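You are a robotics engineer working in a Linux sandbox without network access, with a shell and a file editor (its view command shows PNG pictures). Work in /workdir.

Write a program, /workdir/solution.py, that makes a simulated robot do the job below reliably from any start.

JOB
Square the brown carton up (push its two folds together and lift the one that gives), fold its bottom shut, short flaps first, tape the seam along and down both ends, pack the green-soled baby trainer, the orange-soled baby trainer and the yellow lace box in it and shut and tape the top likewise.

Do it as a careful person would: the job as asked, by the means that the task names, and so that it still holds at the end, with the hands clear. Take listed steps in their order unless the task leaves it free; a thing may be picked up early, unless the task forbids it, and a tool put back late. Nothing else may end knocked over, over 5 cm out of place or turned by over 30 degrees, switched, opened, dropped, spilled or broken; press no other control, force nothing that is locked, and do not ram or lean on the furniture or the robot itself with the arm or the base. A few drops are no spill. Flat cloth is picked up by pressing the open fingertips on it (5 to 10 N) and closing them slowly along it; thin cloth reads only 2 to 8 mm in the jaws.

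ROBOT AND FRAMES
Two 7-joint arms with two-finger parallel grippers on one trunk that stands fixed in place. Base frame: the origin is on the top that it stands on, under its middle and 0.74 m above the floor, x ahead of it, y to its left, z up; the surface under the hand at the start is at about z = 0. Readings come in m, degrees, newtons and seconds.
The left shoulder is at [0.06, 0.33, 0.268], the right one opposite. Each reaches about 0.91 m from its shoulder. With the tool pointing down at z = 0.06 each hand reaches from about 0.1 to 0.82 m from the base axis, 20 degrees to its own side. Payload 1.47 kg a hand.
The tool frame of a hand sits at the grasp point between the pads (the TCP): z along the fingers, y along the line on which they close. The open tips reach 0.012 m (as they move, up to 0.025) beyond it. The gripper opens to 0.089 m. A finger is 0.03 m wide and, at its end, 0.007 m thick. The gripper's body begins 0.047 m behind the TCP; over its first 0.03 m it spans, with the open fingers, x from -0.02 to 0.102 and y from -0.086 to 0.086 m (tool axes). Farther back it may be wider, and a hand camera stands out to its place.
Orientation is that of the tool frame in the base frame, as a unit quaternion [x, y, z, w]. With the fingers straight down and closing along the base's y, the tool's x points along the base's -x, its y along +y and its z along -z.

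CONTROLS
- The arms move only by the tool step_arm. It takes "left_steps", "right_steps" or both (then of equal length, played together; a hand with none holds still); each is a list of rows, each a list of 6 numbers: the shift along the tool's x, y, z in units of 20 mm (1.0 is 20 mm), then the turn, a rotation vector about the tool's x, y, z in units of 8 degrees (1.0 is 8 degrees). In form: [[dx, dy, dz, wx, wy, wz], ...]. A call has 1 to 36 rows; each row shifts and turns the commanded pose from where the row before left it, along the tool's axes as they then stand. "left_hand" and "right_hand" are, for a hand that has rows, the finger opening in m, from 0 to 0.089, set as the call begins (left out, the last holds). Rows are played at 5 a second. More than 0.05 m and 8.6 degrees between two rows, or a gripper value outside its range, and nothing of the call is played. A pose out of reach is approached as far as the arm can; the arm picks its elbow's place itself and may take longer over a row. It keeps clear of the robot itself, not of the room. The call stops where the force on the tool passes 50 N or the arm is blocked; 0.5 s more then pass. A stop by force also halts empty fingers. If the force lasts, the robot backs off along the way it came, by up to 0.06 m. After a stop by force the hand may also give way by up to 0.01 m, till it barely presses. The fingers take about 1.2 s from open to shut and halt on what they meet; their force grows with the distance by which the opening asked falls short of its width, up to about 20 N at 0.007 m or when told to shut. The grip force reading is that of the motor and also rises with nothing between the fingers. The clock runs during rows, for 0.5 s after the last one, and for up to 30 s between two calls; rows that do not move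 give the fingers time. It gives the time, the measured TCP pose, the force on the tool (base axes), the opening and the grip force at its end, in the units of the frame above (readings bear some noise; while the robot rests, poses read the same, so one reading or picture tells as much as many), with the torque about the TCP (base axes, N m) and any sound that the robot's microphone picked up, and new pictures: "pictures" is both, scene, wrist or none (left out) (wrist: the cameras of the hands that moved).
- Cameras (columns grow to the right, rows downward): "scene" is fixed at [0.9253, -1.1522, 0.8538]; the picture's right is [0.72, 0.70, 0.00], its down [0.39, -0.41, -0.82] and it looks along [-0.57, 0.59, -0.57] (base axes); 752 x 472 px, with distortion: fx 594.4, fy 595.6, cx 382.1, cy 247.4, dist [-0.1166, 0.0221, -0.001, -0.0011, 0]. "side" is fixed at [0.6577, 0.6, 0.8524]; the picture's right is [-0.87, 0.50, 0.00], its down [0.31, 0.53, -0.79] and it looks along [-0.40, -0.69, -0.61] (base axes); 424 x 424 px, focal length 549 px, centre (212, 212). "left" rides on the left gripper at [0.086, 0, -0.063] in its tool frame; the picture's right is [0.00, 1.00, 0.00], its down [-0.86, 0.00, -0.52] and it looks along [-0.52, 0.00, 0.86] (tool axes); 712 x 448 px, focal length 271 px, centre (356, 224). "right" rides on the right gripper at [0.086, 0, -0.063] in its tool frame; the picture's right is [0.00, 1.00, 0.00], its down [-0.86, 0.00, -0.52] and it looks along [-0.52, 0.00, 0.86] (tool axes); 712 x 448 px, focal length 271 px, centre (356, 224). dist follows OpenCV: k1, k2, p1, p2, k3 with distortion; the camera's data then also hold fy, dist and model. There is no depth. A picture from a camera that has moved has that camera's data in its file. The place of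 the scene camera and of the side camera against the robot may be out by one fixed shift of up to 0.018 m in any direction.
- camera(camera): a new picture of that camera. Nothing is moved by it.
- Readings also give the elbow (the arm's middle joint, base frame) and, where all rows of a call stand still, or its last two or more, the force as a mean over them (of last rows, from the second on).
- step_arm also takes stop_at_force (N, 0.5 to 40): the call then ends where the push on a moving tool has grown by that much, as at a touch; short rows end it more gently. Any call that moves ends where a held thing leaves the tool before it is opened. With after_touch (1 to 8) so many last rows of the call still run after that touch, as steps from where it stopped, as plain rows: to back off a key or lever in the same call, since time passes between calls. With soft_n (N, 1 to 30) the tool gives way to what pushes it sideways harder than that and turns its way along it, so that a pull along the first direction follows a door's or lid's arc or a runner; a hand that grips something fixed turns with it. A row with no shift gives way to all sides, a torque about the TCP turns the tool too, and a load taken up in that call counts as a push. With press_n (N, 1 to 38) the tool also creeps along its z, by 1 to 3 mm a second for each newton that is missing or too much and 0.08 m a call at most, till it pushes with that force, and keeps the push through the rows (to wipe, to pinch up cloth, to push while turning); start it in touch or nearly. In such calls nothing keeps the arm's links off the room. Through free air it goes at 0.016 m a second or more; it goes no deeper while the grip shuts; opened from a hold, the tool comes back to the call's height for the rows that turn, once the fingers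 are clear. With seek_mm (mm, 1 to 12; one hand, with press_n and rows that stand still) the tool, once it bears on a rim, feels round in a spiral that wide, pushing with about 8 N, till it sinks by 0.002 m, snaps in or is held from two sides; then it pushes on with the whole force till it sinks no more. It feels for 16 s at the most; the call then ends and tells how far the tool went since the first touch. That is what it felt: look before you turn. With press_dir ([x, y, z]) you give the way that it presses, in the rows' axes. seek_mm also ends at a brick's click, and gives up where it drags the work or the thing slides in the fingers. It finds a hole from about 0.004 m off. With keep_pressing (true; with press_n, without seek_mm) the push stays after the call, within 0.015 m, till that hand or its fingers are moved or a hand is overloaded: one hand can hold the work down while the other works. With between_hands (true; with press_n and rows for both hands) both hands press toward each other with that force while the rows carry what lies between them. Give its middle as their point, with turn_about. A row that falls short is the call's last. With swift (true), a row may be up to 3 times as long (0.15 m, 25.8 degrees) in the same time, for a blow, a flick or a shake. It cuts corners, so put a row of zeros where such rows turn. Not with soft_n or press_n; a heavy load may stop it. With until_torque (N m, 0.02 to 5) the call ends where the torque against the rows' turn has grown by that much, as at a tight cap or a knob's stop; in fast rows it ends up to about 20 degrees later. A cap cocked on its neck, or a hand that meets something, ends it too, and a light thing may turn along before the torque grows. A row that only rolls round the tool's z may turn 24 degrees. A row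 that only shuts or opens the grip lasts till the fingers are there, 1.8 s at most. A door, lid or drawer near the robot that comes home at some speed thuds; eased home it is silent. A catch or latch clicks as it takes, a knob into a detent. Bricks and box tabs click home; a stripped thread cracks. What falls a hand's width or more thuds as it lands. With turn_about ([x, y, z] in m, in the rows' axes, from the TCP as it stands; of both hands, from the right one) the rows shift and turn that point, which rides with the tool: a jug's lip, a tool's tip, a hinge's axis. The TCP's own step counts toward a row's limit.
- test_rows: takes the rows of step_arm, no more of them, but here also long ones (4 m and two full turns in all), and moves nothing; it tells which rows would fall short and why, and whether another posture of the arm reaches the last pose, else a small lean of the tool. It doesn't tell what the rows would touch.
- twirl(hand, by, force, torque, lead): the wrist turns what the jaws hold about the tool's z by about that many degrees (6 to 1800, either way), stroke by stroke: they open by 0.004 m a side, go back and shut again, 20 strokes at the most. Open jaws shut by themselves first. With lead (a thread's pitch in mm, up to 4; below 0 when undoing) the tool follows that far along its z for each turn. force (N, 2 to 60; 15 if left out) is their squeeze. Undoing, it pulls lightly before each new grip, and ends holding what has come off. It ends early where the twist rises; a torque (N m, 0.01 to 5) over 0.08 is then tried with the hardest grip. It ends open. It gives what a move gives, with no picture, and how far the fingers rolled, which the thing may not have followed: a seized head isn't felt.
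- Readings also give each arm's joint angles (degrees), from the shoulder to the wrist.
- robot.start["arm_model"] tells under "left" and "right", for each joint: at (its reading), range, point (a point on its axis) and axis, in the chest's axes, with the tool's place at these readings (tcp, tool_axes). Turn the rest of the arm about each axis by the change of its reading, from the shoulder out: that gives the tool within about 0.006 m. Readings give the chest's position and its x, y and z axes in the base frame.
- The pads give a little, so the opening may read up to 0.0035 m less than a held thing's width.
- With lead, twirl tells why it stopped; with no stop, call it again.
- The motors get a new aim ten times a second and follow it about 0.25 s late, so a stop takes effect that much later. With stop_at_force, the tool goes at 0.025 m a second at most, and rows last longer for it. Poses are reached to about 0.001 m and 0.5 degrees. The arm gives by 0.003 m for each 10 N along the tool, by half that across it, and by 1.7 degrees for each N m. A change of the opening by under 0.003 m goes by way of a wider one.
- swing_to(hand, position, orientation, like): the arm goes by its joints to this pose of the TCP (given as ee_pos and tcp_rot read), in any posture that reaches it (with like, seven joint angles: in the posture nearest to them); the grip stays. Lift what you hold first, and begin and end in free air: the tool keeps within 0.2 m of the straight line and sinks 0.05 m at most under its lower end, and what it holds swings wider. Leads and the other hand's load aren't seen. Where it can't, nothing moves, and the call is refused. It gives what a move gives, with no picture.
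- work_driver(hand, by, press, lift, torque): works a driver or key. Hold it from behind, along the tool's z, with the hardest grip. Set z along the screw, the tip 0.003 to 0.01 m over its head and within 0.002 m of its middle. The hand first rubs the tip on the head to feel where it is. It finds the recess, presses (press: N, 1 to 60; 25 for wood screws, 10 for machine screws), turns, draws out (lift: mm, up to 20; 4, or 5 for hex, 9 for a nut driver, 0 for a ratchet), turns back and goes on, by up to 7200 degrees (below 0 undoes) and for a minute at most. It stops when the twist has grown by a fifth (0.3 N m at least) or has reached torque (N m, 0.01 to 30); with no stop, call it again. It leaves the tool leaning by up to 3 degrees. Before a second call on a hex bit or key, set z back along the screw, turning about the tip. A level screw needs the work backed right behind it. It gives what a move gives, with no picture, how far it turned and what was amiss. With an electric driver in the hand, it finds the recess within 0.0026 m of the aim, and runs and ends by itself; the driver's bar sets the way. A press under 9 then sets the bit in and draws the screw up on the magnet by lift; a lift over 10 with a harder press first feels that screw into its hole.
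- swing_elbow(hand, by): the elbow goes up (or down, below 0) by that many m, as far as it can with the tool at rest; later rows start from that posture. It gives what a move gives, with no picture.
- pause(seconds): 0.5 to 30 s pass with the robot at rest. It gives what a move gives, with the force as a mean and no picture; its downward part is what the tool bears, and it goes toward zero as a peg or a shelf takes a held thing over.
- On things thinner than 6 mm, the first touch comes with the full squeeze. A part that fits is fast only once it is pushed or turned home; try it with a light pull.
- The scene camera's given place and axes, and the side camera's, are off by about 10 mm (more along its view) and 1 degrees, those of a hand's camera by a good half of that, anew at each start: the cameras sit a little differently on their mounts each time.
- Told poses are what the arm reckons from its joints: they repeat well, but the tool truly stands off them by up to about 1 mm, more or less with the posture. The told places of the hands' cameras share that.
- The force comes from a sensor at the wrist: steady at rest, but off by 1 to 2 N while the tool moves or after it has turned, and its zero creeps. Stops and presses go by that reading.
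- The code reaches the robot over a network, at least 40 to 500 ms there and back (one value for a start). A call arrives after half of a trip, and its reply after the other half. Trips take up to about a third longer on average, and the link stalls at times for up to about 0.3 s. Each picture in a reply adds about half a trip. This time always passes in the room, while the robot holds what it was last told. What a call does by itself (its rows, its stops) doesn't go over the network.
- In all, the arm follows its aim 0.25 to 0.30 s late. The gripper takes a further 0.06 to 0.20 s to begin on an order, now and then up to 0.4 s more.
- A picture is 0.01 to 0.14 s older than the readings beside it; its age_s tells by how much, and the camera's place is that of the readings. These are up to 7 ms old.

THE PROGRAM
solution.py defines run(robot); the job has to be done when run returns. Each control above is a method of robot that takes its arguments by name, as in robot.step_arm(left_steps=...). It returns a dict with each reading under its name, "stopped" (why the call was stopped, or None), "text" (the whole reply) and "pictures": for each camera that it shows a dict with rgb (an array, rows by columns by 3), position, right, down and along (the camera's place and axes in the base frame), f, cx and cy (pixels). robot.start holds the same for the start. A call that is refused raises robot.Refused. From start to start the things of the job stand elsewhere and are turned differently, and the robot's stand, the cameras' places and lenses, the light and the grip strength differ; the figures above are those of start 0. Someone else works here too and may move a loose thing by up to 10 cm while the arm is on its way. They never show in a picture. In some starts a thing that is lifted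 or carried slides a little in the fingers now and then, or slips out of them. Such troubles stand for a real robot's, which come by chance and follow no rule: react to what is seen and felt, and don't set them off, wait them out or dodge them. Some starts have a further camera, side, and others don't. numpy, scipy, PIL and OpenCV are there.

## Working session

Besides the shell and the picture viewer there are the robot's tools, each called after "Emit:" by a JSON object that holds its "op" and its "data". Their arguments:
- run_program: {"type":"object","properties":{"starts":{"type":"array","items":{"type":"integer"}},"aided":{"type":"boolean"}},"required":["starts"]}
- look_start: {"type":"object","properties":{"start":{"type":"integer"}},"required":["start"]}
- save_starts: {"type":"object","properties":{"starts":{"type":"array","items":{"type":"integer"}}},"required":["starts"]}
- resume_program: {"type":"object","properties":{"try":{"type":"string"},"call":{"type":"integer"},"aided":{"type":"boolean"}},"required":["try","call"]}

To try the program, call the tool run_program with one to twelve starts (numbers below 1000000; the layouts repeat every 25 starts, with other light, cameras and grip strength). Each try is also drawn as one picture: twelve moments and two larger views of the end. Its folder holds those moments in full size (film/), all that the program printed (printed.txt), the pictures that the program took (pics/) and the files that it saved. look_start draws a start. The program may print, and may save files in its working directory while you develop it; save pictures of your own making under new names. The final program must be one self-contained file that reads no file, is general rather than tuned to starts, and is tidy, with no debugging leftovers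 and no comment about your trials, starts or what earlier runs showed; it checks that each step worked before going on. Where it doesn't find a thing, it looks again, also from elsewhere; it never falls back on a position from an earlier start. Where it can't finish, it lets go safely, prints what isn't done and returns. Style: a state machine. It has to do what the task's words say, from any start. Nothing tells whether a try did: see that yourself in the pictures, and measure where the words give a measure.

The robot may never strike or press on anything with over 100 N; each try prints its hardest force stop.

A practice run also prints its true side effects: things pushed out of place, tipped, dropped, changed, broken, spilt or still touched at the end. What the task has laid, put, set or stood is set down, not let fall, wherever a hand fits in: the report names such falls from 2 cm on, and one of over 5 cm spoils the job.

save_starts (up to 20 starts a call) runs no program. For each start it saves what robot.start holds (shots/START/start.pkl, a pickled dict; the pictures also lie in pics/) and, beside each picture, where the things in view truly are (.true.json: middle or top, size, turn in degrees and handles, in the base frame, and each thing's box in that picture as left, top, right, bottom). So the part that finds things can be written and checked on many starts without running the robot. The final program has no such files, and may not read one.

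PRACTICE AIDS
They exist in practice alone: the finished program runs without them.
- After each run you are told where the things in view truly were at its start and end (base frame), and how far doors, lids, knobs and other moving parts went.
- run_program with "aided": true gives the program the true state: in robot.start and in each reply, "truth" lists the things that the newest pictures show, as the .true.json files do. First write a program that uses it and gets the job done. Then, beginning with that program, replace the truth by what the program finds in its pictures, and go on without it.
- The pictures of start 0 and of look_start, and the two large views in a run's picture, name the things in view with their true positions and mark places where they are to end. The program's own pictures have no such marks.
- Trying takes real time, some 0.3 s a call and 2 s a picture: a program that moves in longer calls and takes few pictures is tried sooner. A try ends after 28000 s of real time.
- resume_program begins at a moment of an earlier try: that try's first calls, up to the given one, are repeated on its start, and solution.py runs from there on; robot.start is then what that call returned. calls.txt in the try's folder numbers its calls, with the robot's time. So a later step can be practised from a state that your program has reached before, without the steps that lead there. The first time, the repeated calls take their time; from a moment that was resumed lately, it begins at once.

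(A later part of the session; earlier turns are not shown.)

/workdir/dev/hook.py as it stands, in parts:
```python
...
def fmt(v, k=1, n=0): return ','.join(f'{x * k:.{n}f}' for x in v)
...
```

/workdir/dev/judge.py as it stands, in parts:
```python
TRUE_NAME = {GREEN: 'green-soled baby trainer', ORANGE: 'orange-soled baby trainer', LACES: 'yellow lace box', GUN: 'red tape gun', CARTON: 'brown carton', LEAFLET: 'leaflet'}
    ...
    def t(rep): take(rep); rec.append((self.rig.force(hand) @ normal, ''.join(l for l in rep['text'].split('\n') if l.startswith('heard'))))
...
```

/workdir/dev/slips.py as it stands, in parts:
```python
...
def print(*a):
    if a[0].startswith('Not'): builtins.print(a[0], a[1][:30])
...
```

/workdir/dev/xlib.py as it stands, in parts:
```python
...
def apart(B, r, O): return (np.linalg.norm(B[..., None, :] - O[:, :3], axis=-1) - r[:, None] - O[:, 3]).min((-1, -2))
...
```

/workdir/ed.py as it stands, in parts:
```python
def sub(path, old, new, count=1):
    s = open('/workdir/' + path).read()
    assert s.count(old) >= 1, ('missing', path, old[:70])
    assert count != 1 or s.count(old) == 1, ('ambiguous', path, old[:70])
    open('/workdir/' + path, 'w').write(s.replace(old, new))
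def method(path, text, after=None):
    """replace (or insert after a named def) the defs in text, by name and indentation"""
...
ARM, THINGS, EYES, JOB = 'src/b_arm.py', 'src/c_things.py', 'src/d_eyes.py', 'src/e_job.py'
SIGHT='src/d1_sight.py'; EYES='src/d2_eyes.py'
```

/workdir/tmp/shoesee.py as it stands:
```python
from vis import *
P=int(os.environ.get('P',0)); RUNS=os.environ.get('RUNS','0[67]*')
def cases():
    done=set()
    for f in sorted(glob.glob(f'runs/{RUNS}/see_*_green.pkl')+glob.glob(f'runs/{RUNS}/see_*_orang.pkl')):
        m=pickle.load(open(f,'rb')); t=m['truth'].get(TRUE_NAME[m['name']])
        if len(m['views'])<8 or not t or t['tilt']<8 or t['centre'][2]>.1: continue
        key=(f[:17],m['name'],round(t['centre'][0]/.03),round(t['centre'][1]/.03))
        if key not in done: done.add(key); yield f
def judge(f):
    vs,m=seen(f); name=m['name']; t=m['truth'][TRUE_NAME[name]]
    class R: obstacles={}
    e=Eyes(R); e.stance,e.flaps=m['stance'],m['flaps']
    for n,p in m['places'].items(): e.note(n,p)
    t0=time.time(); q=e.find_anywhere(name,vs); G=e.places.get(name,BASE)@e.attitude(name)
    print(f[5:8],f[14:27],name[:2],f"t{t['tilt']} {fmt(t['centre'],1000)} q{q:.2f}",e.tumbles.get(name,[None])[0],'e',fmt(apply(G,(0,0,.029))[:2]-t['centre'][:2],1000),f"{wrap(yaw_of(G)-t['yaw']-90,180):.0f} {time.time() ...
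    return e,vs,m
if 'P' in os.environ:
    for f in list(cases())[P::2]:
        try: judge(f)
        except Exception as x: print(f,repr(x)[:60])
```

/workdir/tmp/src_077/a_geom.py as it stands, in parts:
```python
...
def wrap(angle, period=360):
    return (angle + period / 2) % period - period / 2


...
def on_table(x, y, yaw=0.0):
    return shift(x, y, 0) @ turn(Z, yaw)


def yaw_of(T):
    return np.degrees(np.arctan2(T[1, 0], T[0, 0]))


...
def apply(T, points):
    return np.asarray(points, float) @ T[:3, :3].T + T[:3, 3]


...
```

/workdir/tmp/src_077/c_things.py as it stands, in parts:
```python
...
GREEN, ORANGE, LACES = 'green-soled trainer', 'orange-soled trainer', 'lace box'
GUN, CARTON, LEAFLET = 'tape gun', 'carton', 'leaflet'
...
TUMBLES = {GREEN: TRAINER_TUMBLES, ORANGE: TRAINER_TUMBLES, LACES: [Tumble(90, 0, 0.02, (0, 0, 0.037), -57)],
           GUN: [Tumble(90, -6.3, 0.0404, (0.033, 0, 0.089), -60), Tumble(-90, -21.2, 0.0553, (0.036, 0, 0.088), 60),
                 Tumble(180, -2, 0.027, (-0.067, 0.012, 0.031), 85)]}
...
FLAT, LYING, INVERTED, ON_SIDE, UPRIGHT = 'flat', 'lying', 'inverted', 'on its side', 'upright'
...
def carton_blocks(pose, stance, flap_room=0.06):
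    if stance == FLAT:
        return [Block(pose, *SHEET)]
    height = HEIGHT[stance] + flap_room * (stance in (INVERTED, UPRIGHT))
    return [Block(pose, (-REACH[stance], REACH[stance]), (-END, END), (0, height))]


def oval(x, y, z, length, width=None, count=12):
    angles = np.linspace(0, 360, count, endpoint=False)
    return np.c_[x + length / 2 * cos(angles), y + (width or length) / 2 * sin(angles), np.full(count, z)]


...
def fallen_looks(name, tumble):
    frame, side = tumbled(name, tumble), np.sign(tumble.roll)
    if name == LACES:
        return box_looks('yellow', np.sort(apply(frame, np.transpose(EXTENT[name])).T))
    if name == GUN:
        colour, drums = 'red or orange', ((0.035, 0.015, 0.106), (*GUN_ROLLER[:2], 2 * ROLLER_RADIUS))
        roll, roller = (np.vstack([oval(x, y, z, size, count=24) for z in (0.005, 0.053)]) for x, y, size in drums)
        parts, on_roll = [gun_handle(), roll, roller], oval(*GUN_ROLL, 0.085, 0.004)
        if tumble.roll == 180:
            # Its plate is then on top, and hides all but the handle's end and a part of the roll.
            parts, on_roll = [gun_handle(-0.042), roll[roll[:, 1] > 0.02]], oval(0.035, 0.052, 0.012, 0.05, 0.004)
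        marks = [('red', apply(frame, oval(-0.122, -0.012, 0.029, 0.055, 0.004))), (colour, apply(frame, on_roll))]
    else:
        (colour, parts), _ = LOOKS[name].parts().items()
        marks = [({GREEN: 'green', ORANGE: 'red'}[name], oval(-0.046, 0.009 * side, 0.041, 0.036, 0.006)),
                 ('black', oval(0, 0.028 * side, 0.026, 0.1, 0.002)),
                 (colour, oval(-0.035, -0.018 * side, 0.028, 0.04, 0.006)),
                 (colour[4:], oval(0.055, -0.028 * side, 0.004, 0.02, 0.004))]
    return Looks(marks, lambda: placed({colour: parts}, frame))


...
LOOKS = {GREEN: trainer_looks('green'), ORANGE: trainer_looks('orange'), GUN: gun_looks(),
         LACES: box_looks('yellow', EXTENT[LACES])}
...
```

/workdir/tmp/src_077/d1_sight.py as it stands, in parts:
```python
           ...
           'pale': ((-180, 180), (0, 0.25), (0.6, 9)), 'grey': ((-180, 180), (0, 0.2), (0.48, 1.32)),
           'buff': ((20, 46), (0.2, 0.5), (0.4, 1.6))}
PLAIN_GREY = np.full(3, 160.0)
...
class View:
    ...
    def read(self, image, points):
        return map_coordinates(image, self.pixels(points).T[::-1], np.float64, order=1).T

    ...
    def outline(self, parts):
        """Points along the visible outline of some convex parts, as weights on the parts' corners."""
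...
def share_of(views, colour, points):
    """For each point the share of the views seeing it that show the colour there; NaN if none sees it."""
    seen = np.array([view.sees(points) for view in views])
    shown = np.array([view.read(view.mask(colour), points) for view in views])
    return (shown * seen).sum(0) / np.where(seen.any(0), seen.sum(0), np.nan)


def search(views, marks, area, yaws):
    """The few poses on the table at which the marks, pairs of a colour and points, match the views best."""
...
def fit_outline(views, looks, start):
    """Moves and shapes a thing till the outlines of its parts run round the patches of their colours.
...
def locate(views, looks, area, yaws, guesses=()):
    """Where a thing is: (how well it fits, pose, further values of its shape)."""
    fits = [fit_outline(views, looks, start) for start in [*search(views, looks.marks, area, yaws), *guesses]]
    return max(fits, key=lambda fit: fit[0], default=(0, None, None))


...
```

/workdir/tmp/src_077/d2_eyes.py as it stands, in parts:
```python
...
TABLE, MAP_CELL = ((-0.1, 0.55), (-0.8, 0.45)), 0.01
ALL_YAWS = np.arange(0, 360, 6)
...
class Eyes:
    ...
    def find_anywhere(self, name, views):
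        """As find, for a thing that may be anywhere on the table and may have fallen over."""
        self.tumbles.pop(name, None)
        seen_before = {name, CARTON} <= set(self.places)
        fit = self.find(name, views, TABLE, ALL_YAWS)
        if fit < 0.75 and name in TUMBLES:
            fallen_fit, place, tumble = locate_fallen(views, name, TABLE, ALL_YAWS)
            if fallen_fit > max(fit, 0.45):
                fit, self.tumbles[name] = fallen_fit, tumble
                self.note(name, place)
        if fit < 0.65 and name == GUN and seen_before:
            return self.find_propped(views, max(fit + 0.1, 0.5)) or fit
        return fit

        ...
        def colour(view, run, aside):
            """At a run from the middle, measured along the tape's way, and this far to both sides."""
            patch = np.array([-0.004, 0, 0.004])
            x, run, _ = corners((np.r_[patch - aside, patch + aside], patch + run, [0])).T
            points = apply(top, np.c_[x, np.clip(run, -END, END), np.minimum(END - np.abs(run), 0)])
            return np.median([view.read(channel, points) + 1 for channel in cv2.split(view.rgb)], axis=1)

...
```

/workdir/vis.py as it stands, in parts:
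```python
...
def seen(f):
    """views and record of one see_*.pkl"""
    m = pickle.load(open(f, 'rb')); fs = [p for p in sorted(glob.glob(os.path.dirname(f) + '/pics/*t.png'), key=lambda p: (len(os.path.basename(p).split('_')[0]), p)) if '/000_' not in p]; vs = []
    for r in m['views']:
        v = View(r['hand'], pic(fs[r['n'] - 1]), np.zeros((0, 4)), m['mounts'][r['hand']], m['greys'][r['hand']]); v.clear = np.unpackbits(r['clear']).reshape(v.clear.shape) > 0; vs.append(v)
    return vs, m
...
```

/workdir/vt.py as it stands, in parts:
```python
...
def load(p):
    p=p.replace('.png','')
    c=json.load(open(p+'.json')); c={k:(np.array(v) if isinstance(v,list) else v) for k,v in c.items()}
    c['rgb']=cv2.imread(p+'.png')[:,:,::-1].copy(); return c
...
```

View /workdir/tmp/m.png

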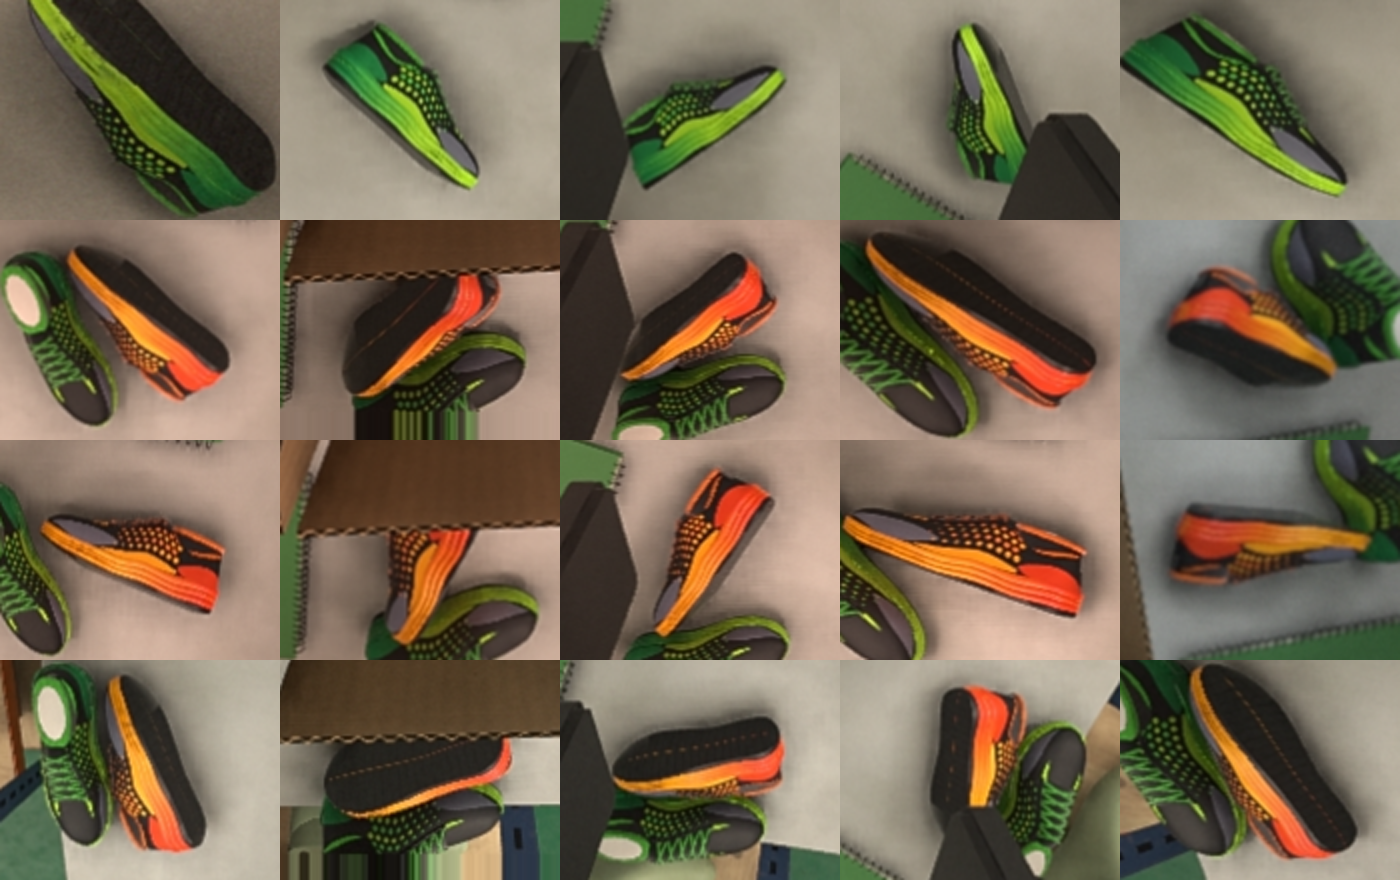

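```bash
cd /workdir && python3 - <<'EOF'
from ed import *
sub(SIGHT,"""           'buff': ((20, 46), (0.2, 0.5), (0.4, 1.6))}""","""           'buff': ((20, 46), (0.2, 0.5), (0.4, 1.6)), 'lime': ((56, 105), (0.45, 1), (0.4, 9)),
           'amber': ((14, 50), (0.52, 1), (0.6, 9))}""")
sub(THINGS,"""        marks = [({GREEN: 'green', ORANGE: 'red'}[name], oval(-0.046, 0.009 * side, 0.041, 0.036, 0.006)),
                 ('black', oval(0, 0.028 * side, 0.026, 0.1, 0.002)),
                 (colour, oval(-0.035, -0.018 * side, 0.028, 0.04, 0.006)),
                 (colour[4:], oval(0.055, -0.028 * side, 0.004, 0.02, 0.004))]
""","""        heel, rim = {GREEN: ('green', 'lime'), ORANGE: ('red', 'amber')}[name]
        marks = [(heel, oval(-0.051, 0.003 * side, 0.035, 0.03, 0.008)),
                 (rim, oval(0.018, 0.003 + 0.008 * side, 0.042, 0.075, 0.002)),
                 ('black', oval(0, 0.025 * side, 0.026, 0.1, 0.002)),
                 (colour, oval(-0.035, -0.018 * side, 0.028, 0.04, 0.006))]
""")
EOF
cat > tmp/shoemarks.py <<'EOF'
exec(open('tmp/shoesee.py').read().split("if 'P' in")[0])
for f in list(cases())[P::2]:
    vs,m=seen(f); name=m['name']; t=m['truth'][TRUE_NAME[name]]
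    scr=[] if m['stance']==FLAT else carton_blocks(m['places'][CARTON],m['stance'])
    for v in vs: v.screens=scr
    o=[]
    for tb in TUMBLES[name]:
        L=LOOKS[name,tb]; s=search(vs,L.marks,TABLE,ALL_YAWS)
        if not s: o.append('none'); continue
        T=s[0]; sh=[np.nan_to_num(share_of(vs,c,apply(T,p))).mean() for c,p in L.marks]
        q,F,_=fit_outline(vs,L,T); sh2=[np.nan_to_num(share_of(vs,c,apply(F,p))).mean() for c,p in L.marks]
        o.append(f"{tb.roll} n{len(s)} e{fmt(T[:2,3]-t['centre'][:2],1000)} {wrap(yaw_of(T)-t['yaw']-90,180):.0f} m{np.prod(sh)**(1/len(sh)):.2f} > e{fmt(F[:2,3]-t['centre'][:2],1000)} {wrap(yaw_of(F)-t['yaw']-90,180):.0f} q{q:.2f} m{np.prod(sh2)**(1/len(sh)):.2f}")
    print(f[5:8],f[14:25],name[:2],t['tilt'],' | '.join(o))
EOF
T=560 ./par tmp/shoemarks.py | sort
```

```text
060 8/see_0117_ or 110 109 n1 e15,0 -11 m0.67 > e11,5 -16 q0.75 m0.71 | -109 n1 e5,-5 -5 m0.83 > e0,-0 -3 q0.87 m0.79
065 21/see_0530 or 110 109 n3 e10,-3 -14 m0.69 > e12,-8 -18 q0.52 m0.56 | -109 n1 e0,-8 -2 m0.90 > e0,-1 -3 q0.76 m0.89
065 23/see_0455 or 106 109 n1 e-3,0 12 m0.62 > e1,-0 6 q0.68 m0.59 | -109 n1 e-3,10 18 m0.78 > e-2,7 25 q0.68 m0.61
065 8/see_0523_ gr 110 109 n1 e10,-9 -9 m0.68 > e10,-9 -16 q0.66 m0.74 | -109 n1 e0,-4 -3 m0.96 > e2,-1 -2 q0.88 m0.97
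068 22/see_0250 or 106 109 n1 e-4,0 6 m0.75 > e1,-0 6 q0.73 m0.70 | -109 n1 e-9,5 18 m0.82 > e-6,8 20 q0.67 m0.79
068 3/see_0205_ or 106 109 n1 e-22,-16 -3 m0.62 > e-3,-1 6 q0.68 m0.80 | -109 n2 e-197,-751 -27 m0.57 > e-222,-770 -35 q0.47 m0.33
069 1/see_0201_ or 106 109 n1 e-10,-1 12 m0.74 > e0,-1 6 q0.68 m0.68 | -109 n1 e-5,9 18 m0.85 > e-7,9 21 q0.64 m0.81
069 10/see_0264 or 110 109 n1 e6,14 -14 m0.67 > e1,12 -17 q0.66 m0.70 | -109 n1 e6,4 -2 m0.80 > e-0,3 -1 q0.73 m0.76
069 6/see_0297_ or 110 109 n1 e-2,-12 -14 m0.63 > e1,-13 -13 q0.52 m0.56 | -109 n1 e-7,-2 -2 m0.79 > e-2,1 0 q0.63 m0.72
071 22/see_0249 or 106 109 n1 e-4,1 9 m0.69 > e-0,-0 8 q0.80 m0.70 | -109 n1 e6,6 15 m0.76 > e6,9 20 q0.67 m0.76
071 22/see_0287 or 106 109 n1 e-3,1 6 m0.71 > e1,1 9 q0.76 m0.71 | -109 n1 e2,11 18 m0.77 > e4,11 21 q0.64 m0.74
071 22/see_0324 or 106 109 n1 e-1,1 8 m0.75 > e2,1 8 q0.73 m0.72 | -109 n1 e4,11 20 m0.76 > e4,13 21 q0.60 m0.73
071 3/see_0273_ or 106 109 n1 e0,2 7 m0.78 > e4,1 7 q0.74 m0.75 | -109 n1 e5,12 19 m0.80 > e4,11 20 q0.69 m0.79
071 6/see_0311_ or 110 none | -109 n1 e14,-885 -44 m0.55 > e15,-900 -36 q0.44 m0.35
071 6/see_0520_ gr 112 109 n2 e-19,36 -16 m0.55 > e5,12 -10 q0.55 m0.40 | -109 n2 e-24,21 2 m0.60 > e-3,5 6 q0.65 m0.50
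071 9/see_0323_ or 10 109 n2 e12,-609 -26 m0.50 > e18,-606 -55 q0.31 m0.24 | -109 n2 e-3,6 22 m0.51 > e-1,3 2 q0.54 m0.31
076 60/see_0286 gr 110 109 n1 e20,-11 -26 m0.65 > e14,-6 -13 q0.73 m0.60 | -109 n1 e0,-6 -2 m0.93 > e3,-0 -2 q0.90 m0.94
076 63/see_0105 or 110 109 n2 e-8,-5 -11 m0.66 > e-8,-7 -14 q0.63 m0.65 | -109 n1 e-3,0 -5 m0.86 > e2,-1 -3 q0.85 m0.85
077 68/see_0070 gr 110 109 n1 e-14,-8 -13 m0.86 > e-11,-5 -17 q0.60 m0.80 | -109 n1 e-4,-8 -1 m0.84 > e-1,-4 -1 q0.60 m0.82
077 68/see_0708 or 110 109 n2 e4,-11 -10 m0.60 > e3,-20 -22 q0.53 m0.56 | -109 n1 e-6,-1 -4 m0.85 > e0,-4 -3 q0.54 m0.80
077 68/see_0829 or 97 109 n1 e-6,-18 -29 m0.60 > e-4,-17 -31 q0.53 m0.59 | -109 n1 e-6,-3 -23 m0.87 > e-2,-1 -17 q0.55 m0.83
077 69/see_0059 gr 110 109 n2 e16,-11 -8 m0.73 > e13,3 -13 q0.65 m0.60 | -109 n1 e1,-1 -2 m0.95 > e1,1 -0 q0.80 m0.91
077 69/see_0154 gr 110 109 n1 e-11,8 -11 m0.75 > e-8,7 -15 q0.62 m0.81 | -109 n1 e-1,3 -5 m0.74 > e-2,0 -1 q0.77 m0.73
077 71/see_0132 or 110 109 n3 e-165,-719 -34 m0.61 > e-200,-743 -30 q0.28 m0.19 | -109 n1 e5,-4 -4 m0.90 > e3,-0 -3 q0.77 m0.92
077 73/see_0580 or 114 109 n1 e15,0 -35 m0.71 > e7,-2 -23 q0.51 m0.41 | -109 n1 e5,0 -29 m0.71 > e-7,-8 -7 q0.55 m0.52
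077 76/see_0086 or 106 109 n1 e-6,-6 5 m0.86 > e0,-1 6 q0.90 m0.85 | -109 n1 e-11,4 17 m0.80 > e-8,7 20 q0.73 m0.76
077 76/see_0161 or 110 109 n3 e-13,-4 -11 m0.53 > e-12,-4 -13 q0.51 m0.58 | -109 n1 e-3,1 -5 m0.77 > e-1,-1 -2 q0.71 m0.77
077 77/see_0538 or 106 109 n1 e-3,-2 7 m0.64 > e6,0 2 q0.67 m0.49 | -109 n1 e-8,3 19 m0.77 > e-7,2 19 q0.76 m0.74
077 77/see_0581 or 110 109 n3 e39,-706 -74 m0.58 > e65,-706 -82 q0.34 m0.34 | -109 n1 e4,-6 -2 m0.91 > e2,2 -3 q0.88 m0.92
077 77/see_0678 or 110 109 n2 e9,-24 -26 m0.57 > e15,-19 -26 q0.50 m0.57 | -109 n1 e-1,-4 -2 m0.94 > e6,-6 -9 q0.56 m0.75
077 77/see_0938 or 110 109 n2 e-135,-810 23 m0.59 > e-193,-833 20 q0.28 m0.00 | -109 n1 e0,0 -1 m0.86 > e2,-1 -3 q0.85 m0.88
077 77/see_0973 or 110 109 n2 e-135,-813 15 m0.58 > e-127,-819 27 q0.37 m0.27 | -109 n1 e0,-3 -3 m0.90 > e3,-2 -3 q0.88 m0.90
077 78/see_0093 or 77 109 n2 e-158,-809 81 m0.60 > e-207,-825 84 q0.30 m0.00 | -109 n1 e-8,-9 3 m0.77 > e1,1 12 q0.60 m0.45
```

```bash
cd /workdir && cat > tmp/shoeopt.py <<'EOF'
exec(open('tmp/shoesee.py').read().split("if 'P' in")[0])
side=(1,-1)[P]; data=[]
for f in cases():
    m=pickle.load(open(f,'rb')); name=m['name']; t=m['truth'][TRUE_NAME[name]]
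    if t['tilt']!=(106 if side>0 else 110) or t['centre'][2]<0: continue
    vs,m=seen(f)
    scr=[] if m['stance']==FLAT else carton_blocks(m['places'][CARTON],m['stance'])
    for v in vs: v.screens=scr
    L=LOOKS[name,TUMBLES[name][P]]; T=search(vs,L.marks,TABLE,ALL_YAWS)[0]
    d=wrap(yaw_of(T)-t['yaw']-90,180); T=on_table(*t['centre'][:2],yaw_of(T)-d+(6.5 if side>0 else -2.5))
    g=np.stack(np.meshgrid(np.arange(-.08,.081,.004),np.arange(-.04,.041,.002),np.arange(.016,.053,.004),indexing='ij'),-1)
    cs=[c for c,_ in L.marks]
    data.append([np.nan_to_num(share_of(vs,c,apply(T,g.reshape(-1,3)))).reshape(g.shape[:3]) for c in cs])
np.save(f'tmp/shoemaps{P}.npy',np.array(data)); print(len(data))
EOF
T=560 ./par tmp/shoeopt.py; python3 - <<'EOF'
import numpy as np
for P in (0,1):
    D=np.load(f'/workdir/tmp/shoemaps{P}.npy').mean(0)
    for k,n in enumerate(('heel','rim','black')):
        o=[]
        for i in range(2,39,3):
            j,l=np.unravel_index(D[k,i].argmax(),D[k,i].shape); 
            if D[k,i].max()>.5: o.append(f'{-80+4*i}:{-40+2*j},{16+4*l}={D[k,i].max():.2f}')
        print(P,n,' '.join(o))
EOF
```

```text
10
17
0 heel -72:6,24=0.92 -60:6,24=0.98 -48:-4,44=0.98 -36:-4,36=0.97
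0 rim -60:-26,16=0.52 -48:-28,20=0.80 -36:6,44=0.98 -24:2,40=0.98 -12:2,36=1.00 0:2,40=1.00 12:10,48=1.00 24:8,48=1.00 36:12,52=1.00 48:10,48=1.00 60:10,44=1.00 72:12,32=0.64
0 black -60:22,40=0.72 -48:22,44=0.62 -36:-20,24=0.95 -24:24,40=0.63 -12:24,40=0.63 0:24,44=0.53 12:-16,28=0.60 24:-8,36=0.97 36:-6,36=0.82 48:-6,36=0.80 60:-2,28=0.78
1 heel -72:-6,24=0.93 -60:-8,40=1.00 -48:-12,44=1.00 -36:4,36=0.90
1 rim -36:-8,44=0.69 -24:-2,40=1.00 -12:-8,48=1.00 0:-2,40=1.00 12:-8,48=0.99 24:-12,52=0.98 36:-8,48=0.98 48:-8,44=0.95 60:-8,36=0.87 72:-10,24=0.61
1 black -72:-24,24=0.61 -60:-26,32=0.89 -48:-22,44=0.89 -36:-24,40=0.86 -24:-24,40=0.88 -12:-22,44=0.89 0:-22,44=0.84 12:-28,16=0.82 24:-24,28=0.81 36:-24,28=0.83 48:-22,36=0.80 60:-22,24=0.78 72:-18,16=0.63
```

```bash
cd /workdir && python3 - <<'EOF'
from ed import *
sub(THINGS,"""        marks = [(heel, oval(-0.051, 0.003 * side, 0.035, 0.03, 0.008)),
                 (rim, oval(0.018, 0.003 + 0.008 * side, 0.042, 0.075, 0.002)),
                 ('black', oval(0, 0.025 * side, 0.026, 0.1, 0.002)),
""","""        marks = [(heel, oval(-0.05, 0.007 * side, 0.039, 0.032, 0.008)),
                 (rim, oval(0.016, 0.006 * side, 0.044, 0.075, 0.002)),
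                 ('black', oval(0, 0.025 * side, 0.032, 0.1, 0.002)),
""")
EOF
T=560 ./par tmp/shoemarks.py | sort | awk '{print $1,$2,$3,$4,"|",$5,$9,$11,$12,$13,$14,"|",$16,$20,$22,$23,$24,$25}'
```

```text
060 8/see_0117_ or 110 | 109 m0.71 e11,5 -16 q0.74 m0.58 | -109 m0.82 e0,-0 -3 q0.87 m0.75
065 21/see_0530 or 110 | 109 m0.63 e12,-8 -18 q0.52 m0.50 | -109 m0.89 e0,-1 -3 q0.76 m0.85
065 23/see_0455 or 106 | 109 m0.67 e1,-0 6 q0.68 m0.50 | -109 m0.74 e-2,7 25 q0.68 m0.55
065 8/see_0523_ gr 110 | 109 m0.75 e10,-9 -16 q0.66 m0.59 | -109 m0.96 e2,-1 -2 q0.88 m0.97
068 22/see_0250 or 106 | 109 m0.70 e1,-1 6 q0.73 m0.61 | -109 m0.80 e-6,8 20 q0.67 m0.72
068 3/see_0205_ or 106 | 109 m0.65 e-3,-1 6 q0.68 m0.76 | -109 m0.66 e-13,9 19 q0.56 m0.50
069 1/see_0201_ or 106 | 109 m0.78 e0,-1 6 q0.68 m0.60 | -109 m0.78 e-7,9 21 q0.64 m0.76
069 10/see_0264 or 110 | 109 m0.68 e1,12 -17 q0.66 m0.64 | -109 m0.74 e-0,3 -1 q0.73 m0.73
069 6/see_0297_ or 110 | 109 m0.58 e1,-13 -13 q0.52 m0.53 | -109 m0.81 e-2,1 0 q0.63 m0.72
071 22/see_0249 or 106 | 109 m0.67 e-0,-0 8 q0.80 m0.66 | -109 m0.69 e6,9 20 q0.67 m0.72
071 22/see_0287 or 106 | 109 m0.66 e1,1 9 q0.76 m0.68 | -109 m0.75 e4,11 21 q0.64 m0.73
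071 22/see_0324 or 106 | 109 m0.67 e2,1 8 q0.73 m0.69 | -109 m0.72 e4,13 21 q0.60 m0.70
071 3/see_0273_ or 106 | 109 m0.66 e4,1 7 q0.74 m0.66 | -109 m0.70 e4,11 20 q0.69 m0.73
071 6/see_0311_ or 110 | none e29,-885 m0.54 > e15,-900 -36 | m0.30     
071 6/see_0520_ gr 112 | 109 m0.59 e4,2 6 q0.50 m0.55 | -109 m0.61 e-3,5 6 q0.65 m0.52
071 9/see_0323_ or 10 | 109 m0.50 e-56,-599 30 q0.41 m0.13 | -109 m0.51 e-1,3 2 q0.54 m0.28
076 60/see_0286 gr 110 | 109 m0.61 e-0,-7 -3 q0.56 m0.60 | -109 m0.93 e3,-0 -2 q0.90 m0.93
076 63/see_0105 or 110 | 109 m0.64 e-8,-7 -14 q0.63 m0.61 | -109 m0.83 e2,-1 -3 q0.85 m0.85
077 68/see_0070 gr 110 | 109 m0.81 e-11,-5 -17 q0.60 m0.74 | -109 m0.85 e-1,-4 -1 q0.60 m0.84
077 68/see_0708 or 110 | 109 m0.55 e3,-20 -22 q0.52 m0.48 | -109 m0.85 e0,-4 -3 q0.54 m0.83
077 68/see_0829 or 97 | 109 m0.53 e-4,-17 -31 q0.53 m0.53 | -109 m0.85 e-2,-1 -17 q0.55 m0.80
077 69/see_0059 gr 110 | 109 m0.67 e4,-11 -1 q0.57 m0.63 | -109 m0.94 e1,1 -0 q0.80 m0.91
077 69/see_0154 gr 110 | 109 m0.75 e-8,7 -15 q0.62 m0.75 | -109 m0.77 e-2,0 -1 q0.77 m0.74
077 71/see_0132 or 110 | 109 m0.68 e14,-5 -18 q0.65 m0.47 | -109 m0.92 e3,-0 -3 q0.77 m0.86
077 73/see_0580 or 114 | 109 m0.70 e7,-2 -23 q0.51 m0.47 | -109 m0.69 e-7,-8 -7 q0.55 m0.52
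077 76/see_0086 or 106 | 109 m0.83 e0,-1 6 q0.90 m0.71 | -109 m0.79 e-8,7 20 q0.73 m0.70
077 76/see_0161 or 110 | 109 m0.67 e-12,-4 -13 q0.51 m0.53 | -109 m0.75 e-1,-1 -2 q0.71 m0.78
077 77/see_0538 or 106 | 109 m0.64 e6,0 3 q0.67 m0.39 | -109 m0.75 e-7,2 19 q0.76 m0.62
077 77/see_0581 or 110 | 109 m0.57 e65,-706 -82 q0.34 m0.31 | -109 m0.93 e2,2 -3 q0.88 m0.87
077 77/see_0678 or 110 | 109 m0.67 e15,-19 -26 q0.50 m0.50 | -109 m0.95 e6,-6 -9 q0.56 m0.74
077 77/see_0938 or 110 | 109 m0.58 e-110,-811 12 q0.31 m0.34 | -109 m0.89 e2,-1 -3 q0.85 m0.88
077 77/see_0973 or 110 | 109 m0.54 e-116,-812 15 q0.33 m0.27 | -109 m0.92 e3,-2 -3 q0.88 m0.90
077 78/see_0093 or 77 | 109 m0.66 e-6,-12 -1 q0.52 m0.45 | -109 m0.73 e1,1 12 q0.60 m0.37
```

```bash
cd /workdir && cat > tmp/shoemarks2.py <<'EOF'
exec(open('tmp/shoesee.py').read().split("if 'P' in")[0])
for f in list(cases())[P::2]:
    vs,m=seen(f); name=m['name']; t=m['truth'][TRUE_NAME[name]]
    if t['centre'][2]<0 or t['tilt']<50: continue
    scr=[] if m['stance']==FLAT else carton_blocks(m['places'][CARTON],m['stance'])
    for v in vs: v.screens=scr
    o=[]
    for tb in TUMBLES[name][::1 if t['tilt']==106 else -1]:
        L=LOOKS[name,tb]; s=search(vs,L.marks,np.array(t['centre'][:2])[:,None]+[-.05,.05],ALL_YAWS); side=np.sign(tb.roll)
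        if not s: o.append('none'); continue
        q,F,_=fit_outline(vs,L,s[0])
        own='green' if name==GREEN else 'red or orange'
        extra=[('black',oval(.036,-.007*side,.034,.03,.002)),(own,oval(-.045,-.027*side,.02,.04,.002)),('grey or buff',oval(0.055, -0.028 * side, 0.004, 0.02, 0.004)),(own,oval(-.05,-.006*side,.038,.02,.004))]
        sh2=[np.nan_to_num(share_of(vs,c,apply(F,p))).mean() for c,p in L.marks+extra]
        o.append(f"q{q*100:.0f} {fmt(sh2,100)}")
    print(f[5:8],f[14:25],name[:2],t['tilt'],' | '.join(o))
EOF
T=560 ./par tmp/shoemarks2.py | sort -k4,4 | tee tmp/marks2.txt
```

```text
065 23/see_0455 or 106 q68 62,51,21,97,69,89,98,100 | q68 30,92,35,95,15,85,57,100
068 22/see_0250 or 106 q73 64,60,38,97,70,83,100,100 | q67 64,97,43,99,23,58,88,100
068 3/see_0205_ or 106 q68 55,95,87,74,45,19,100,78 | q56 63,55,23,81,66,0,25,80
069 1/see_0201_ or 106 q68 64,58,36,95,63,85,100,100 | q64 75,95,46,99,29,63,88,100
071 22/see_0249 or 106 q80 63,80,45,86,78,64,100,98 | q67 73,91,43,97,36,46,100,100
071 22/see_0287 or 106 q76 59,90,46,85,70,63,100,98 | q64 77,88,42,97,38,44,94,100
071 22/see_0324 or 106 q73 62,84,49,89,73,69,100,97 | q60 78,82,39,94,34,41,87,100
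071 3/see_0273_ or 106 q74 62,80,44,89,85,80,100,100 | q69 68,94,45,99,29,57,85,100
077 76/see_0086 or 106 q90 62,60,74,94,58,72,100,99 | q73 66,92,41,96,53,25,90,100
077 77/see_0538 or 106 q67 56,42,11,93,60,72,100,87 | q76 36,97,43,94,10,61,61,90
060 8/see_0117_ or 110 q87 70,97,51,91,41,62,100,97 | q74 85,71,20,94,43,28,100,100
065 21/see_0530 or 110 q76 63,100,84,100,15,64,89,100 | q52 89,61,12,94,71,5,100,100
065 8/see_0523_ gr 110 q88 100,92,96,99,14,79,86,100 | q66 90,63,22,99,81,0,74,100
069 10/see_0264 or 110 q72 64,93,49,99,58,66,100,100 | q66 75,83,28,100,39,51,84,100
069 6/see_0297_ or 110 q63 64,59,74,94,37,59,100,95 | q52 69,62,19,98,60,3,93,83
076 60/see_0286 gr 110 q90 99,90,98,86,2,56,80,95 | q56 72,48,100,36,0,6,42,23
076 63/see_0105 or 110 q85 64,97,88,98,53,56,99,93 | q63 61,79,31,91,83,1,100,100
077 68/see_0070 gr 110 q60 100,83,60,99,79,80,100,98 | q60 63,88,53,100,52,43,100,100
077 68/see_0708 or 110 q54 65,76,100,96,34,55,4,88 | q52 47,33,34,100,88,2,100,80
077 69/see_0059 gr 110 q80 99,83,86,95,28,78,90,100 | q65 100,78,20,93,70,0,100,100
077 69/see_0154 gr 110 q77 100,85,35,100,90,74,100,99 | q62 71,94,48,100,28,60,94,100
077 71/see_0132 or 110 q77 69,100,78,100,13,71,100,100 | q65 81,62,10,96,65,18,100,100
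077 76/see_0161 or 110 q71 53,99,77,90,26,40,100,91 | q51 56,77,20,90,71,9,100,100
077 77/see_0581 or 110 q88 74,97,81,98,5,72,99,100 | q76 87,73,14,100,65,8,100,100
077 77/see_0678 or 110 q56 76,45,91,95,19,50,11,97 | q50 54,29,39,99,68,11,100,98
077 77/see_0938 or 110 q85 65,95,100,98,1,54,67,94 | q67 59,50,10,100,96,0,100,85
077 77/see_0973 or 110 q88 69,95,100,99,1,54,67,88 | q73 58,51,10,100,97,0,100,85
071 6/see_0520_ gr 112 q65 44,91,54,34,51,4,100,26 | q50 85,49,52,43,2,0,88,5
077 73/see_0580 or 114 q55 65,45,25,98,20,47,100,100 | q51 96,46,12,95,0,50,40,96
077 78/see_0093 or 77 q60 85,13,23,74,27,34,98,29 | q52 27,46,33,98,49,21,100,100
077 68/see_0829 or 97 q54 64,68,97,98,35,70,6,100 | q53 67,74,17,95,90,0,100,87
```

```bash
cd /workdir && python3 - <<'EOF'
from ed import *
sub(THINGS,"""        heel, rim = {GREEN: ('green', 'lime'), ORANGE: ('red', 'amber')}[name]
        marks = [(heel, oval(-0.05, 0.007 * side, 0.039, 0.032, 0.008)),
                 (rim, oval(0.016, 0.006 * side, 0.044, 0.075, 0.002)),
                 ('black', oval(0, 0.025 * side, 0.032, 0.1, 0.002)),
                 (colour, oval(-0.035, -0.018 * side, 0.028, 0.04, 0.006))]
""","""        trim, rim = {GREEN: ('green', 'lime'), ORANGE: ('red or orange', 'amber')}[name]
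        heel, collar = oval(-0.05, -0.005 * side, 0.038, 0.024, 0.004), oval(-0.045, -0.027 * side, 0.02, 0.04, 0.002)
        sole, toe_cap = oval(0, 0.025 * side, 0.033, 0.1, 0.002), oval(0.036, -0.007 * side, 0.033, 0.03, 0.002)
        marks = [(trim, heel), (trim, collar), (rim, oval(0.016, 0.002 + 0.007 * side, 0.044, 0.075, 0.002)),
                 ('black', np.vstack([sole, toe_cap]))]
""")
EOF
(T=560 ./par tmp/shoesee.py | sort) > tmp/shoe_new.txt; cat tmp/shoe_new.txt
```

```text
060 8/see_0117_or or t110 235,230,19 q0.87 -109 e 0,-0 -3 2s
065 21/see_0530_o or t110 325,218,19 q0.76 -109 e 0,-1 -3 4s
065 23/see_0455_o or t106 383,145,20 q0.68 109 e 1,-0 6 3s
065 8/see_0523_gr gr t110 345,224,19 q0.88 -109 e 2,-1 -2 4s
068 22/see_0250_o or t106 319,105,20 q0.73 109 e 1,-0 6 2s
068 3/see_0205_or or t106 567,131,20 q0.45 None e -245,-772 -2 3s
069 1/see_0201_or or t106 305,181,20 q0.68 109 e 0,-1 6 2s
069 10/see_0264_o or t110 324,46,19 q0.73 -109 e -0,3 -1 3s
069 6/see_0297_or or t110 327,72,19 q0.63 -109 e -2,0 0 2s
071 22/see_0249_o or t106 259,124,20 q0.80 109 e -0,-0 8 2s
071 22/see_0287_o or t106 253,114,20 q0.76 109 e 1,1 9 2s
071 22/see_0324_o or t106 251,104,20 q0.73 109 e 2,1 8 3s
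071 3/see_0273_or or t106 325,83,20 q0.74 109 e 4,1 7 3s
071 6/see_0311_or or t110 306,425,-721 q0.00 None e -1001,1021 85 1s
071 6/see_0520_gr gr t112 304,59,20 q0.45 None e 1,12 4 2s
071 9/see_0323_or or t10 313,69,34 q0.64 None e 0,-0 -7 4s
076 60/see_0286_g gr t110 190,311,19 q0.90 -109 e 3,-0 -2 4s
076 63/see_0105_o or t110 313,265,19 q0.85 -109 e 2,-1 -3 3s
077 68/see_0070_g gr t110 309,328,19 q0.60 -109 e -1,-4 -1 2s
077 68/see_0708_o or t110 306,306,19 q0.54 -109 e 0,-4 -3 5s
077 68/see_0829_o or t97 306,318,23 q0.55 -109 e -2,-1 -17 6s
077 69/see_0059_g gr t110 159,261,19 q0.80 -109 e 1,1 -0 3s
077 69/see_0154_g gr t110 321,282,19 q0.78 -109 e -2,0 -1 2s
077 71/see_0132_o or t110 320,209,19 q0.77 -109 e 3,-0 -3 2s
077 73/see_0580_o or t114 450,175,27 q0.58 None e 5,-7 -12 3s
077 76/see_0086_o or t106 351,111,20 q0.90 109 e 0,-1 6 2s
077 76/see_0161_o or t110 283,279,19 q0.71 -109 e -1,-1 -2 2s
077 77/see_0538_o or t106 333,272,20 q0.76 -109 e -7,2 19 3s
077 77/see_0581_o or t110 136,181,19 q0.88 -109 e 2,2 -3 3s
077 77/see_0678_o or t110 326,309,19 q0.56 -109 e 6,-6 -9 4s
077 77/see_0938_o or t110 310,285,19 q0.85 -109 e 2,-1 -3 4s
077 77/see_0973_o or t110 310,283,19 q0.88 -109 e 3,-2 -3 4s
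077 78/see_0093_o or t77 313,294,29 q0.53 None e -9,-7 10 3s
```

```bash
cd /workdir && python3 - <<'EOF'
from ed import *
sub(THINGS,"""        marks = [(trim, heel), (trim, collar), (rim, oval(0.016, 0.002 + 0.007 * side, 0.044, 0.075, 0.002)),
                 ('black', np.vstack([sole, toe_cap]))]
""","""        marks = [(trim, np.vstack([heel, collar])), ('black', np.vstack([sole, toe_cap])),
                 (rim, oval(0.016, 0.002 + 0.007 * side, 0.044, 0.075, 0.002))]
""")
method(SIGHT,'''
def likelihood(views, looks, fit, place):
    """How well a thing fits at a place, by its marks as well as by its outline."""
    shares = [np.nan_to_num(share_of(views, colour, apply(place, points))).mean() for colour, points in looks.marks]
    return fit * np.prod(shares) ** (2 / len(shares))


def locate_fallen(views, name, area, yaws):
    """Where a thing lies fallen over: (how well it fits, pose, tumble). Its marks tell its sides apart."""
    starts = [start for tumble in TUMBLES[name] for start in search(views, LOOKS[name, tumble].marks, area, yaws)]
    options = [(*fit_outline(views, LOOKS[name, tumble], start)[:2], tumble)
               for tumble in TUMBLES[name] for start in starts]
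    return max(options, key=lambda option: likelihood(views, LOOKS[name, option[2]], *option[:2]),
               default=(0, None, None))
''',after='locate')
EOF
cat > tmp/upsee.py <<'EOF'
from vis import *
P=int(os.environ.get('P',0)); RUNS=os.environ.get('RUNS','0[67]*')
def cases():
    done=set()
    for f in sorted(glob.glob(f'runs/{RUNS}/see_*.pkl')):
        if 'carto' in f: continue
        m=pickle.load(open(f,'rb')); t=m['truth'].get(TRUE_NAME[m['name']])
        if len(m['views'])<8 or not t or not 0<t['centre'][2]<.1: continue
        key=(f[:17],m['name'],round(t['centre'][0]/.03),round(t['centre'][1]/.03),t['tilt']//20)
        if key not in done: done.add(key); yield f
cs=list(cases()); n=0
for f in cs[P::2]:
  try:
    vs,m=seen(f); name=m['name']; t=m['truth'][TRUE_NAME[name]]
    scr=[] if m['stance']==FLAT else carton_blocks(m['places'][CARTON],m['stance'])
    for v in vs: v.screens=scr
    q,T,_=locate(vs,LOOKS[name],TABLE,ALL_YAWS); n+=1
    if .45<=q<.75:
        fq,F,tb=locate_fallen(vs,name,TABLE,ALL_YAWS)
        if fq>.45: print(f[5:8],f[14:25],name[:2],f"t{t['tilt']} up q{q:.2f} L{likelihood(vs,LOOKS[name],q,T):.2f} e{norm(T[:2,3]-t['centre'][:2])*1000:.0f} | {tb.roll} q{fq:.2f} L{likelihood(vs,LOOKS[name,tb],fq,F):.2f} e{norm(F[:2,3]-t['centre'][:2])*1000:.0f}")
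  except Exception as x: print(f,repr(x)[:50])
print('n',n,'of',len(cs))
EOF
(T=1500 ./par tmp/upsee.py | sort -k3,3 -k4,4 > tmp/upsee.txt) ; cat tmp/upsee.txt
```

```text
066 23/see_0423 gr t0 up q0.74 L0.57 e2 | -109 q0.59 L0.02 e8
069 16/see_0144 gr t0 up q0.74 L0.59 e3 | -109 q0.50 L0.06 e40
074 46/see_0091 gr t0 up q0.75 L0.60 e3 | 109 q0.55 L0.00 e449
076 52/see_0296 gr t0 up q0.73 L0.59 e2 | -109 q0.57 L0.03 e5
076 52/see_0330 gr t0 up q0.64 L0.55 e2 | 109 q0.51 L0.00 e518
076 54/see_0079 gr t0 up q0.72 L0.50 e13 | 109 q0.49 L0.00 e489
076 58/see_0270 gr t0 up q0.74 L0.57 e1 | -109 q0.61 L0.03 e5
077 68/see_0146 gr t0 up q0.73 L0.64 e2 | 109 q0.53 L0.00 e479
077 68/see_0188 gr t0 up q0.72 L0.63 e2 | 109 q0.50 L0.00 e503
077 70/see_0403 gr t0 up q0.71 L0.61 e0 | -109 q0.47 L0.05 e39
077 78/see_0093 gr t0 up q0.70 L0.52 e1 | 109 q0.49 L0.00 e506
065 8/see_0523_ gr t110 up q0.53 L0.05 e4 | -109 q0.88 L0.51 e2
076 60/see_0286 gr t110 up q0.53 L0.03 e8 | -109 q0.90 L0.42 e3
077 68/see_0070 gr t110 up q0.51 L0.00 e501 | -109 q0.60 L0.34 e4
077 69/see_0059 gr t110 up q0.50 L0.02 e13 | -109 q0.80 L0.41 e1
076 56/see_0345 la t0 up q0.56 L0.29 e0 | 90 q0.49 L0.23 e5
076 60/see_0286 la t0 up q0.64 L0.39 e2 | 90 q0.51 L0.25 e1
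076 52/see_0296 la t148 up q0.54 L0.34 e15 | 90 q0.67 L0.47 e13
077 70/see_0403 la t90 up q0.69 L0.22 e17 | 90 q0.82 L0.59 e1
n 450 of 901
n 451 of 901
076 52/see_0296 or t0 up q0.70 L0.13 e3 | 109 q0.50 L0.04 e3
065 23/see_0455 or t106 up q0.52 L0.00 e9 | 109 q0.68 L0.31 e1
068 3/see_0205_ or t106 up q0.45 L0.00 e810 | 109 q0.68 L0.30 e3
069 1/see_0201_ or t106 up q0.55 L0.06 e4 | 109 q0.68 L0.35 e1
071 22/see_0249 or t106 up q0.52 L0.01 e9 | 109 q0.80 L0.49 e0
071 22/see_0287 or t106 up q0.54 L0.00 e9 | 109 q0.76 L0.45 e1
071 22/see_0324 or t106 up q0.52 L0.00 e10 | 109 q0.73 L0.45 e2
071 3/see_0273_ or t106 up q0.56 L0.04 e3 | 109 q0.74 L0.50 e4
077 76/see_0086 or t106 up q0.53 L0.00 e10 | 109 q0.90 L0.58 e1
060 8/see_0117_ or t110 up q0.51 L0.01 e14 | -109 q0.87 L0.44 e1
069 10/see_0264 or t110 up q0.49 L0.01 e12 | -109 q0.73 L0.38 e3
076 63/see_0105 or t110 up q0.57 L0.05 e7 | -109 q0.85 L0.51 e2
077 77/see_0581 or t110 up q0.56 L0.03 e4 | -109 q0.88 L0.43 e3
077 77/see_0938 or t110 up q0.52 L0.00 e4 | -109 q0.85 L0.43 e2
077 77/see_0973 or t110 up q0.55 L0.00 e5 | -109 q0.88 L0.44 e3
077 78/see_0170 or t110 up q0.48 L0.04 e12 | -109 q0.75 L0.34 e3
077 73/see_0580 or t114 up q0.58 L0.00 e8 | -109 q0.55 L0.10 e11
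077 78/see_0093 or t77 up q0.53 L0.00 e12 | 109 q0.52 L0.05 e13
```

```bash
cd /workdir && python3 - <<'EOF'
from ed import *
sub(EYES,"""            fallen_fit, place, tumble = locate_fallen(views, name, TABLE, ALL_YAWS)
            if fallen_fit > max(fit, 0.45):
""","""            upright = fit and likelihood(views, LOOKS[name], fit, self.places[name])
            fallen_fit, place, tumble = locate_fallen(views, name, TABLE, ALL_YAWS)
            if fallen_fit > 0.45 and likelihood(views, LOOKS[name, tumble], fallen_fit, place) > max(upright, 0.03):
""")
EOF
(T=560 ./par tmp/shoesee.py | sort) > tmp/shoe_new.txt; cut -d' ' -f1,2,4,6- tmp/shoe_new.txt | paste - - ; cat tmp/gunsee.py | head -30
```

```text
060 8/see_0117_or t110 q0.87 -109 e 0,-0 -3 3s	065 21/see_0530_o t110 q0.76 -109 e 0,-1 -3 5s
065 23/see_0455_o t106 q0.68 109 e 1,-0 6 5s	065 8/see_0523_gr t110 q0.88 -109 e 2,-1 -2 5s
068 22/see_0250_o t106 q0.73 109 e 1,-0 6 3s	068 3/see_0205_or t106 q0.68 109 e -3,-1 6 5s
069 1/see_0201_or t106 q0.68 109 e 0,-1 6 3s	069 10/see_0264_o t110 q0.73 -109 e -0,3 -1 4s
069 6/see_0297_or t110 q0.63 -109 e -2,0 0 3s	071 22/see_0249_o t106 q0.80 109 e -0,-0 8 4s
071 22/see_0287_o t106 q0.76 109 e 1,1 9 3s	071 22/see_0324_o t106 q0.73 109 e 2,1 8 4s
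071 3/see_0273_or t106 q0.74 109 e 4,1 7 4s	071 6/see_0311_or t110 q0.00 None e -1001,1021 85 1s
071 6/see_0520_gr t112 q0.45 None e 1,12 4 2s	071 9/see_0323_or t10 q0.64 None e 0,-0 -7 2s
076 60/see_0286_g t110 q0.90 -109 e 3,-0 -2 4s	076 63/see_0105_o t110 q0.85 -109 e 2,-1 -3 2s
077 68/see_0070_g t110 q0.60 -109 e -1,-4 -1 3s	077 68/see_0708_o t110 q0.54 -109 e 0,-4 -3 5s
077 68/see_0829_o t97 q0.55 -109 e -2,-1 -17 5s	077 69/see_0059_g t110 q0.80 -109 e 1,1 -0 3s
077 69/see_0154_g t110 q0.78 -109 e -2,0 -1 3s	077 71/see_0132_o t110 q0.77 -109 e 3,-0 -3 2s
077 73/see_0580_o t114 q0.55 -109 e -7,-8 -7 5s	077 76/see_0086_o t106 q0.90 109 e 0,-1 6 3s
077 76/see_0161_o t110 q0.71 -109 e -1,-1 -2 3s	077 77/see_0538_o t106 q0.76 -109 e -7,2 19 4s
077 77/see_0581_o t110 q0.88 -109 e 2,2 -3 4s	077 77/see_0678_o t110 q0.56 -109 e 6,-6 -9 5s
077 77/see_0938_o t110 q0.85 -109 e 2,-1 -3 5s	077 77/see_0973_o t110 q0.88 -109 e 3,-2 -3 5s
077 78/see_0093_o t77 q0.52 109 e -6,-12 -1 4s	
from vis import *
P=int(os.environ.get('P',0)); RUNS=os.environ.get('RUNS','0[67]*')
done=set(); k=0
for f in sorted(glob.glob(f'runs/{RUNS}/see_*tape.pkl')):
    m=pickle.load(open(f,'rb')); t=m['truth'].get('red tape gun')
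    if len(m['views'])<8 or not t or t['tilt']<8: continue
    key=(f[:17],round(t['centre'][0],2),round(t['centre'][1],2))
    if key in done: continue
    done.add(key); k+=1
    if k%2!=P: continue
    try: vs,m=seen(f)
    except Exception as e: continue
    class R: obstacles={}
    e=Eyes(R); e.stance,e.flaps=m['stance'],m['flaps']; e.note(CARTON,m['places'][CARTON]); e.places[GUN]=BASE; t0=time.time()
    q=e.find_anywhere(GUN,vs); G=e.places.get(GUN,BASE)@e.attitude(GUN)
    print(f[5:25],f"t{t['tilt']} z{t['centre'][2]*1000:.0f} q{q:.2f}",e.tumbles.get(GUN,[None])[0],'e',fmt(apply(G,(-.002,.005,.029))-t['centre'],1000),f"{wrap(yaw_of(G)-t['yaw']):.0f} t{np.degrees(np.arccos(G[2,2]))-t['tilt']:.0f} prop {np.degrees(np.arccos(min(1,e.places.get(GUN,BASE)[2,2]))):.0f} {time.time()-t0:.0f}s")
```

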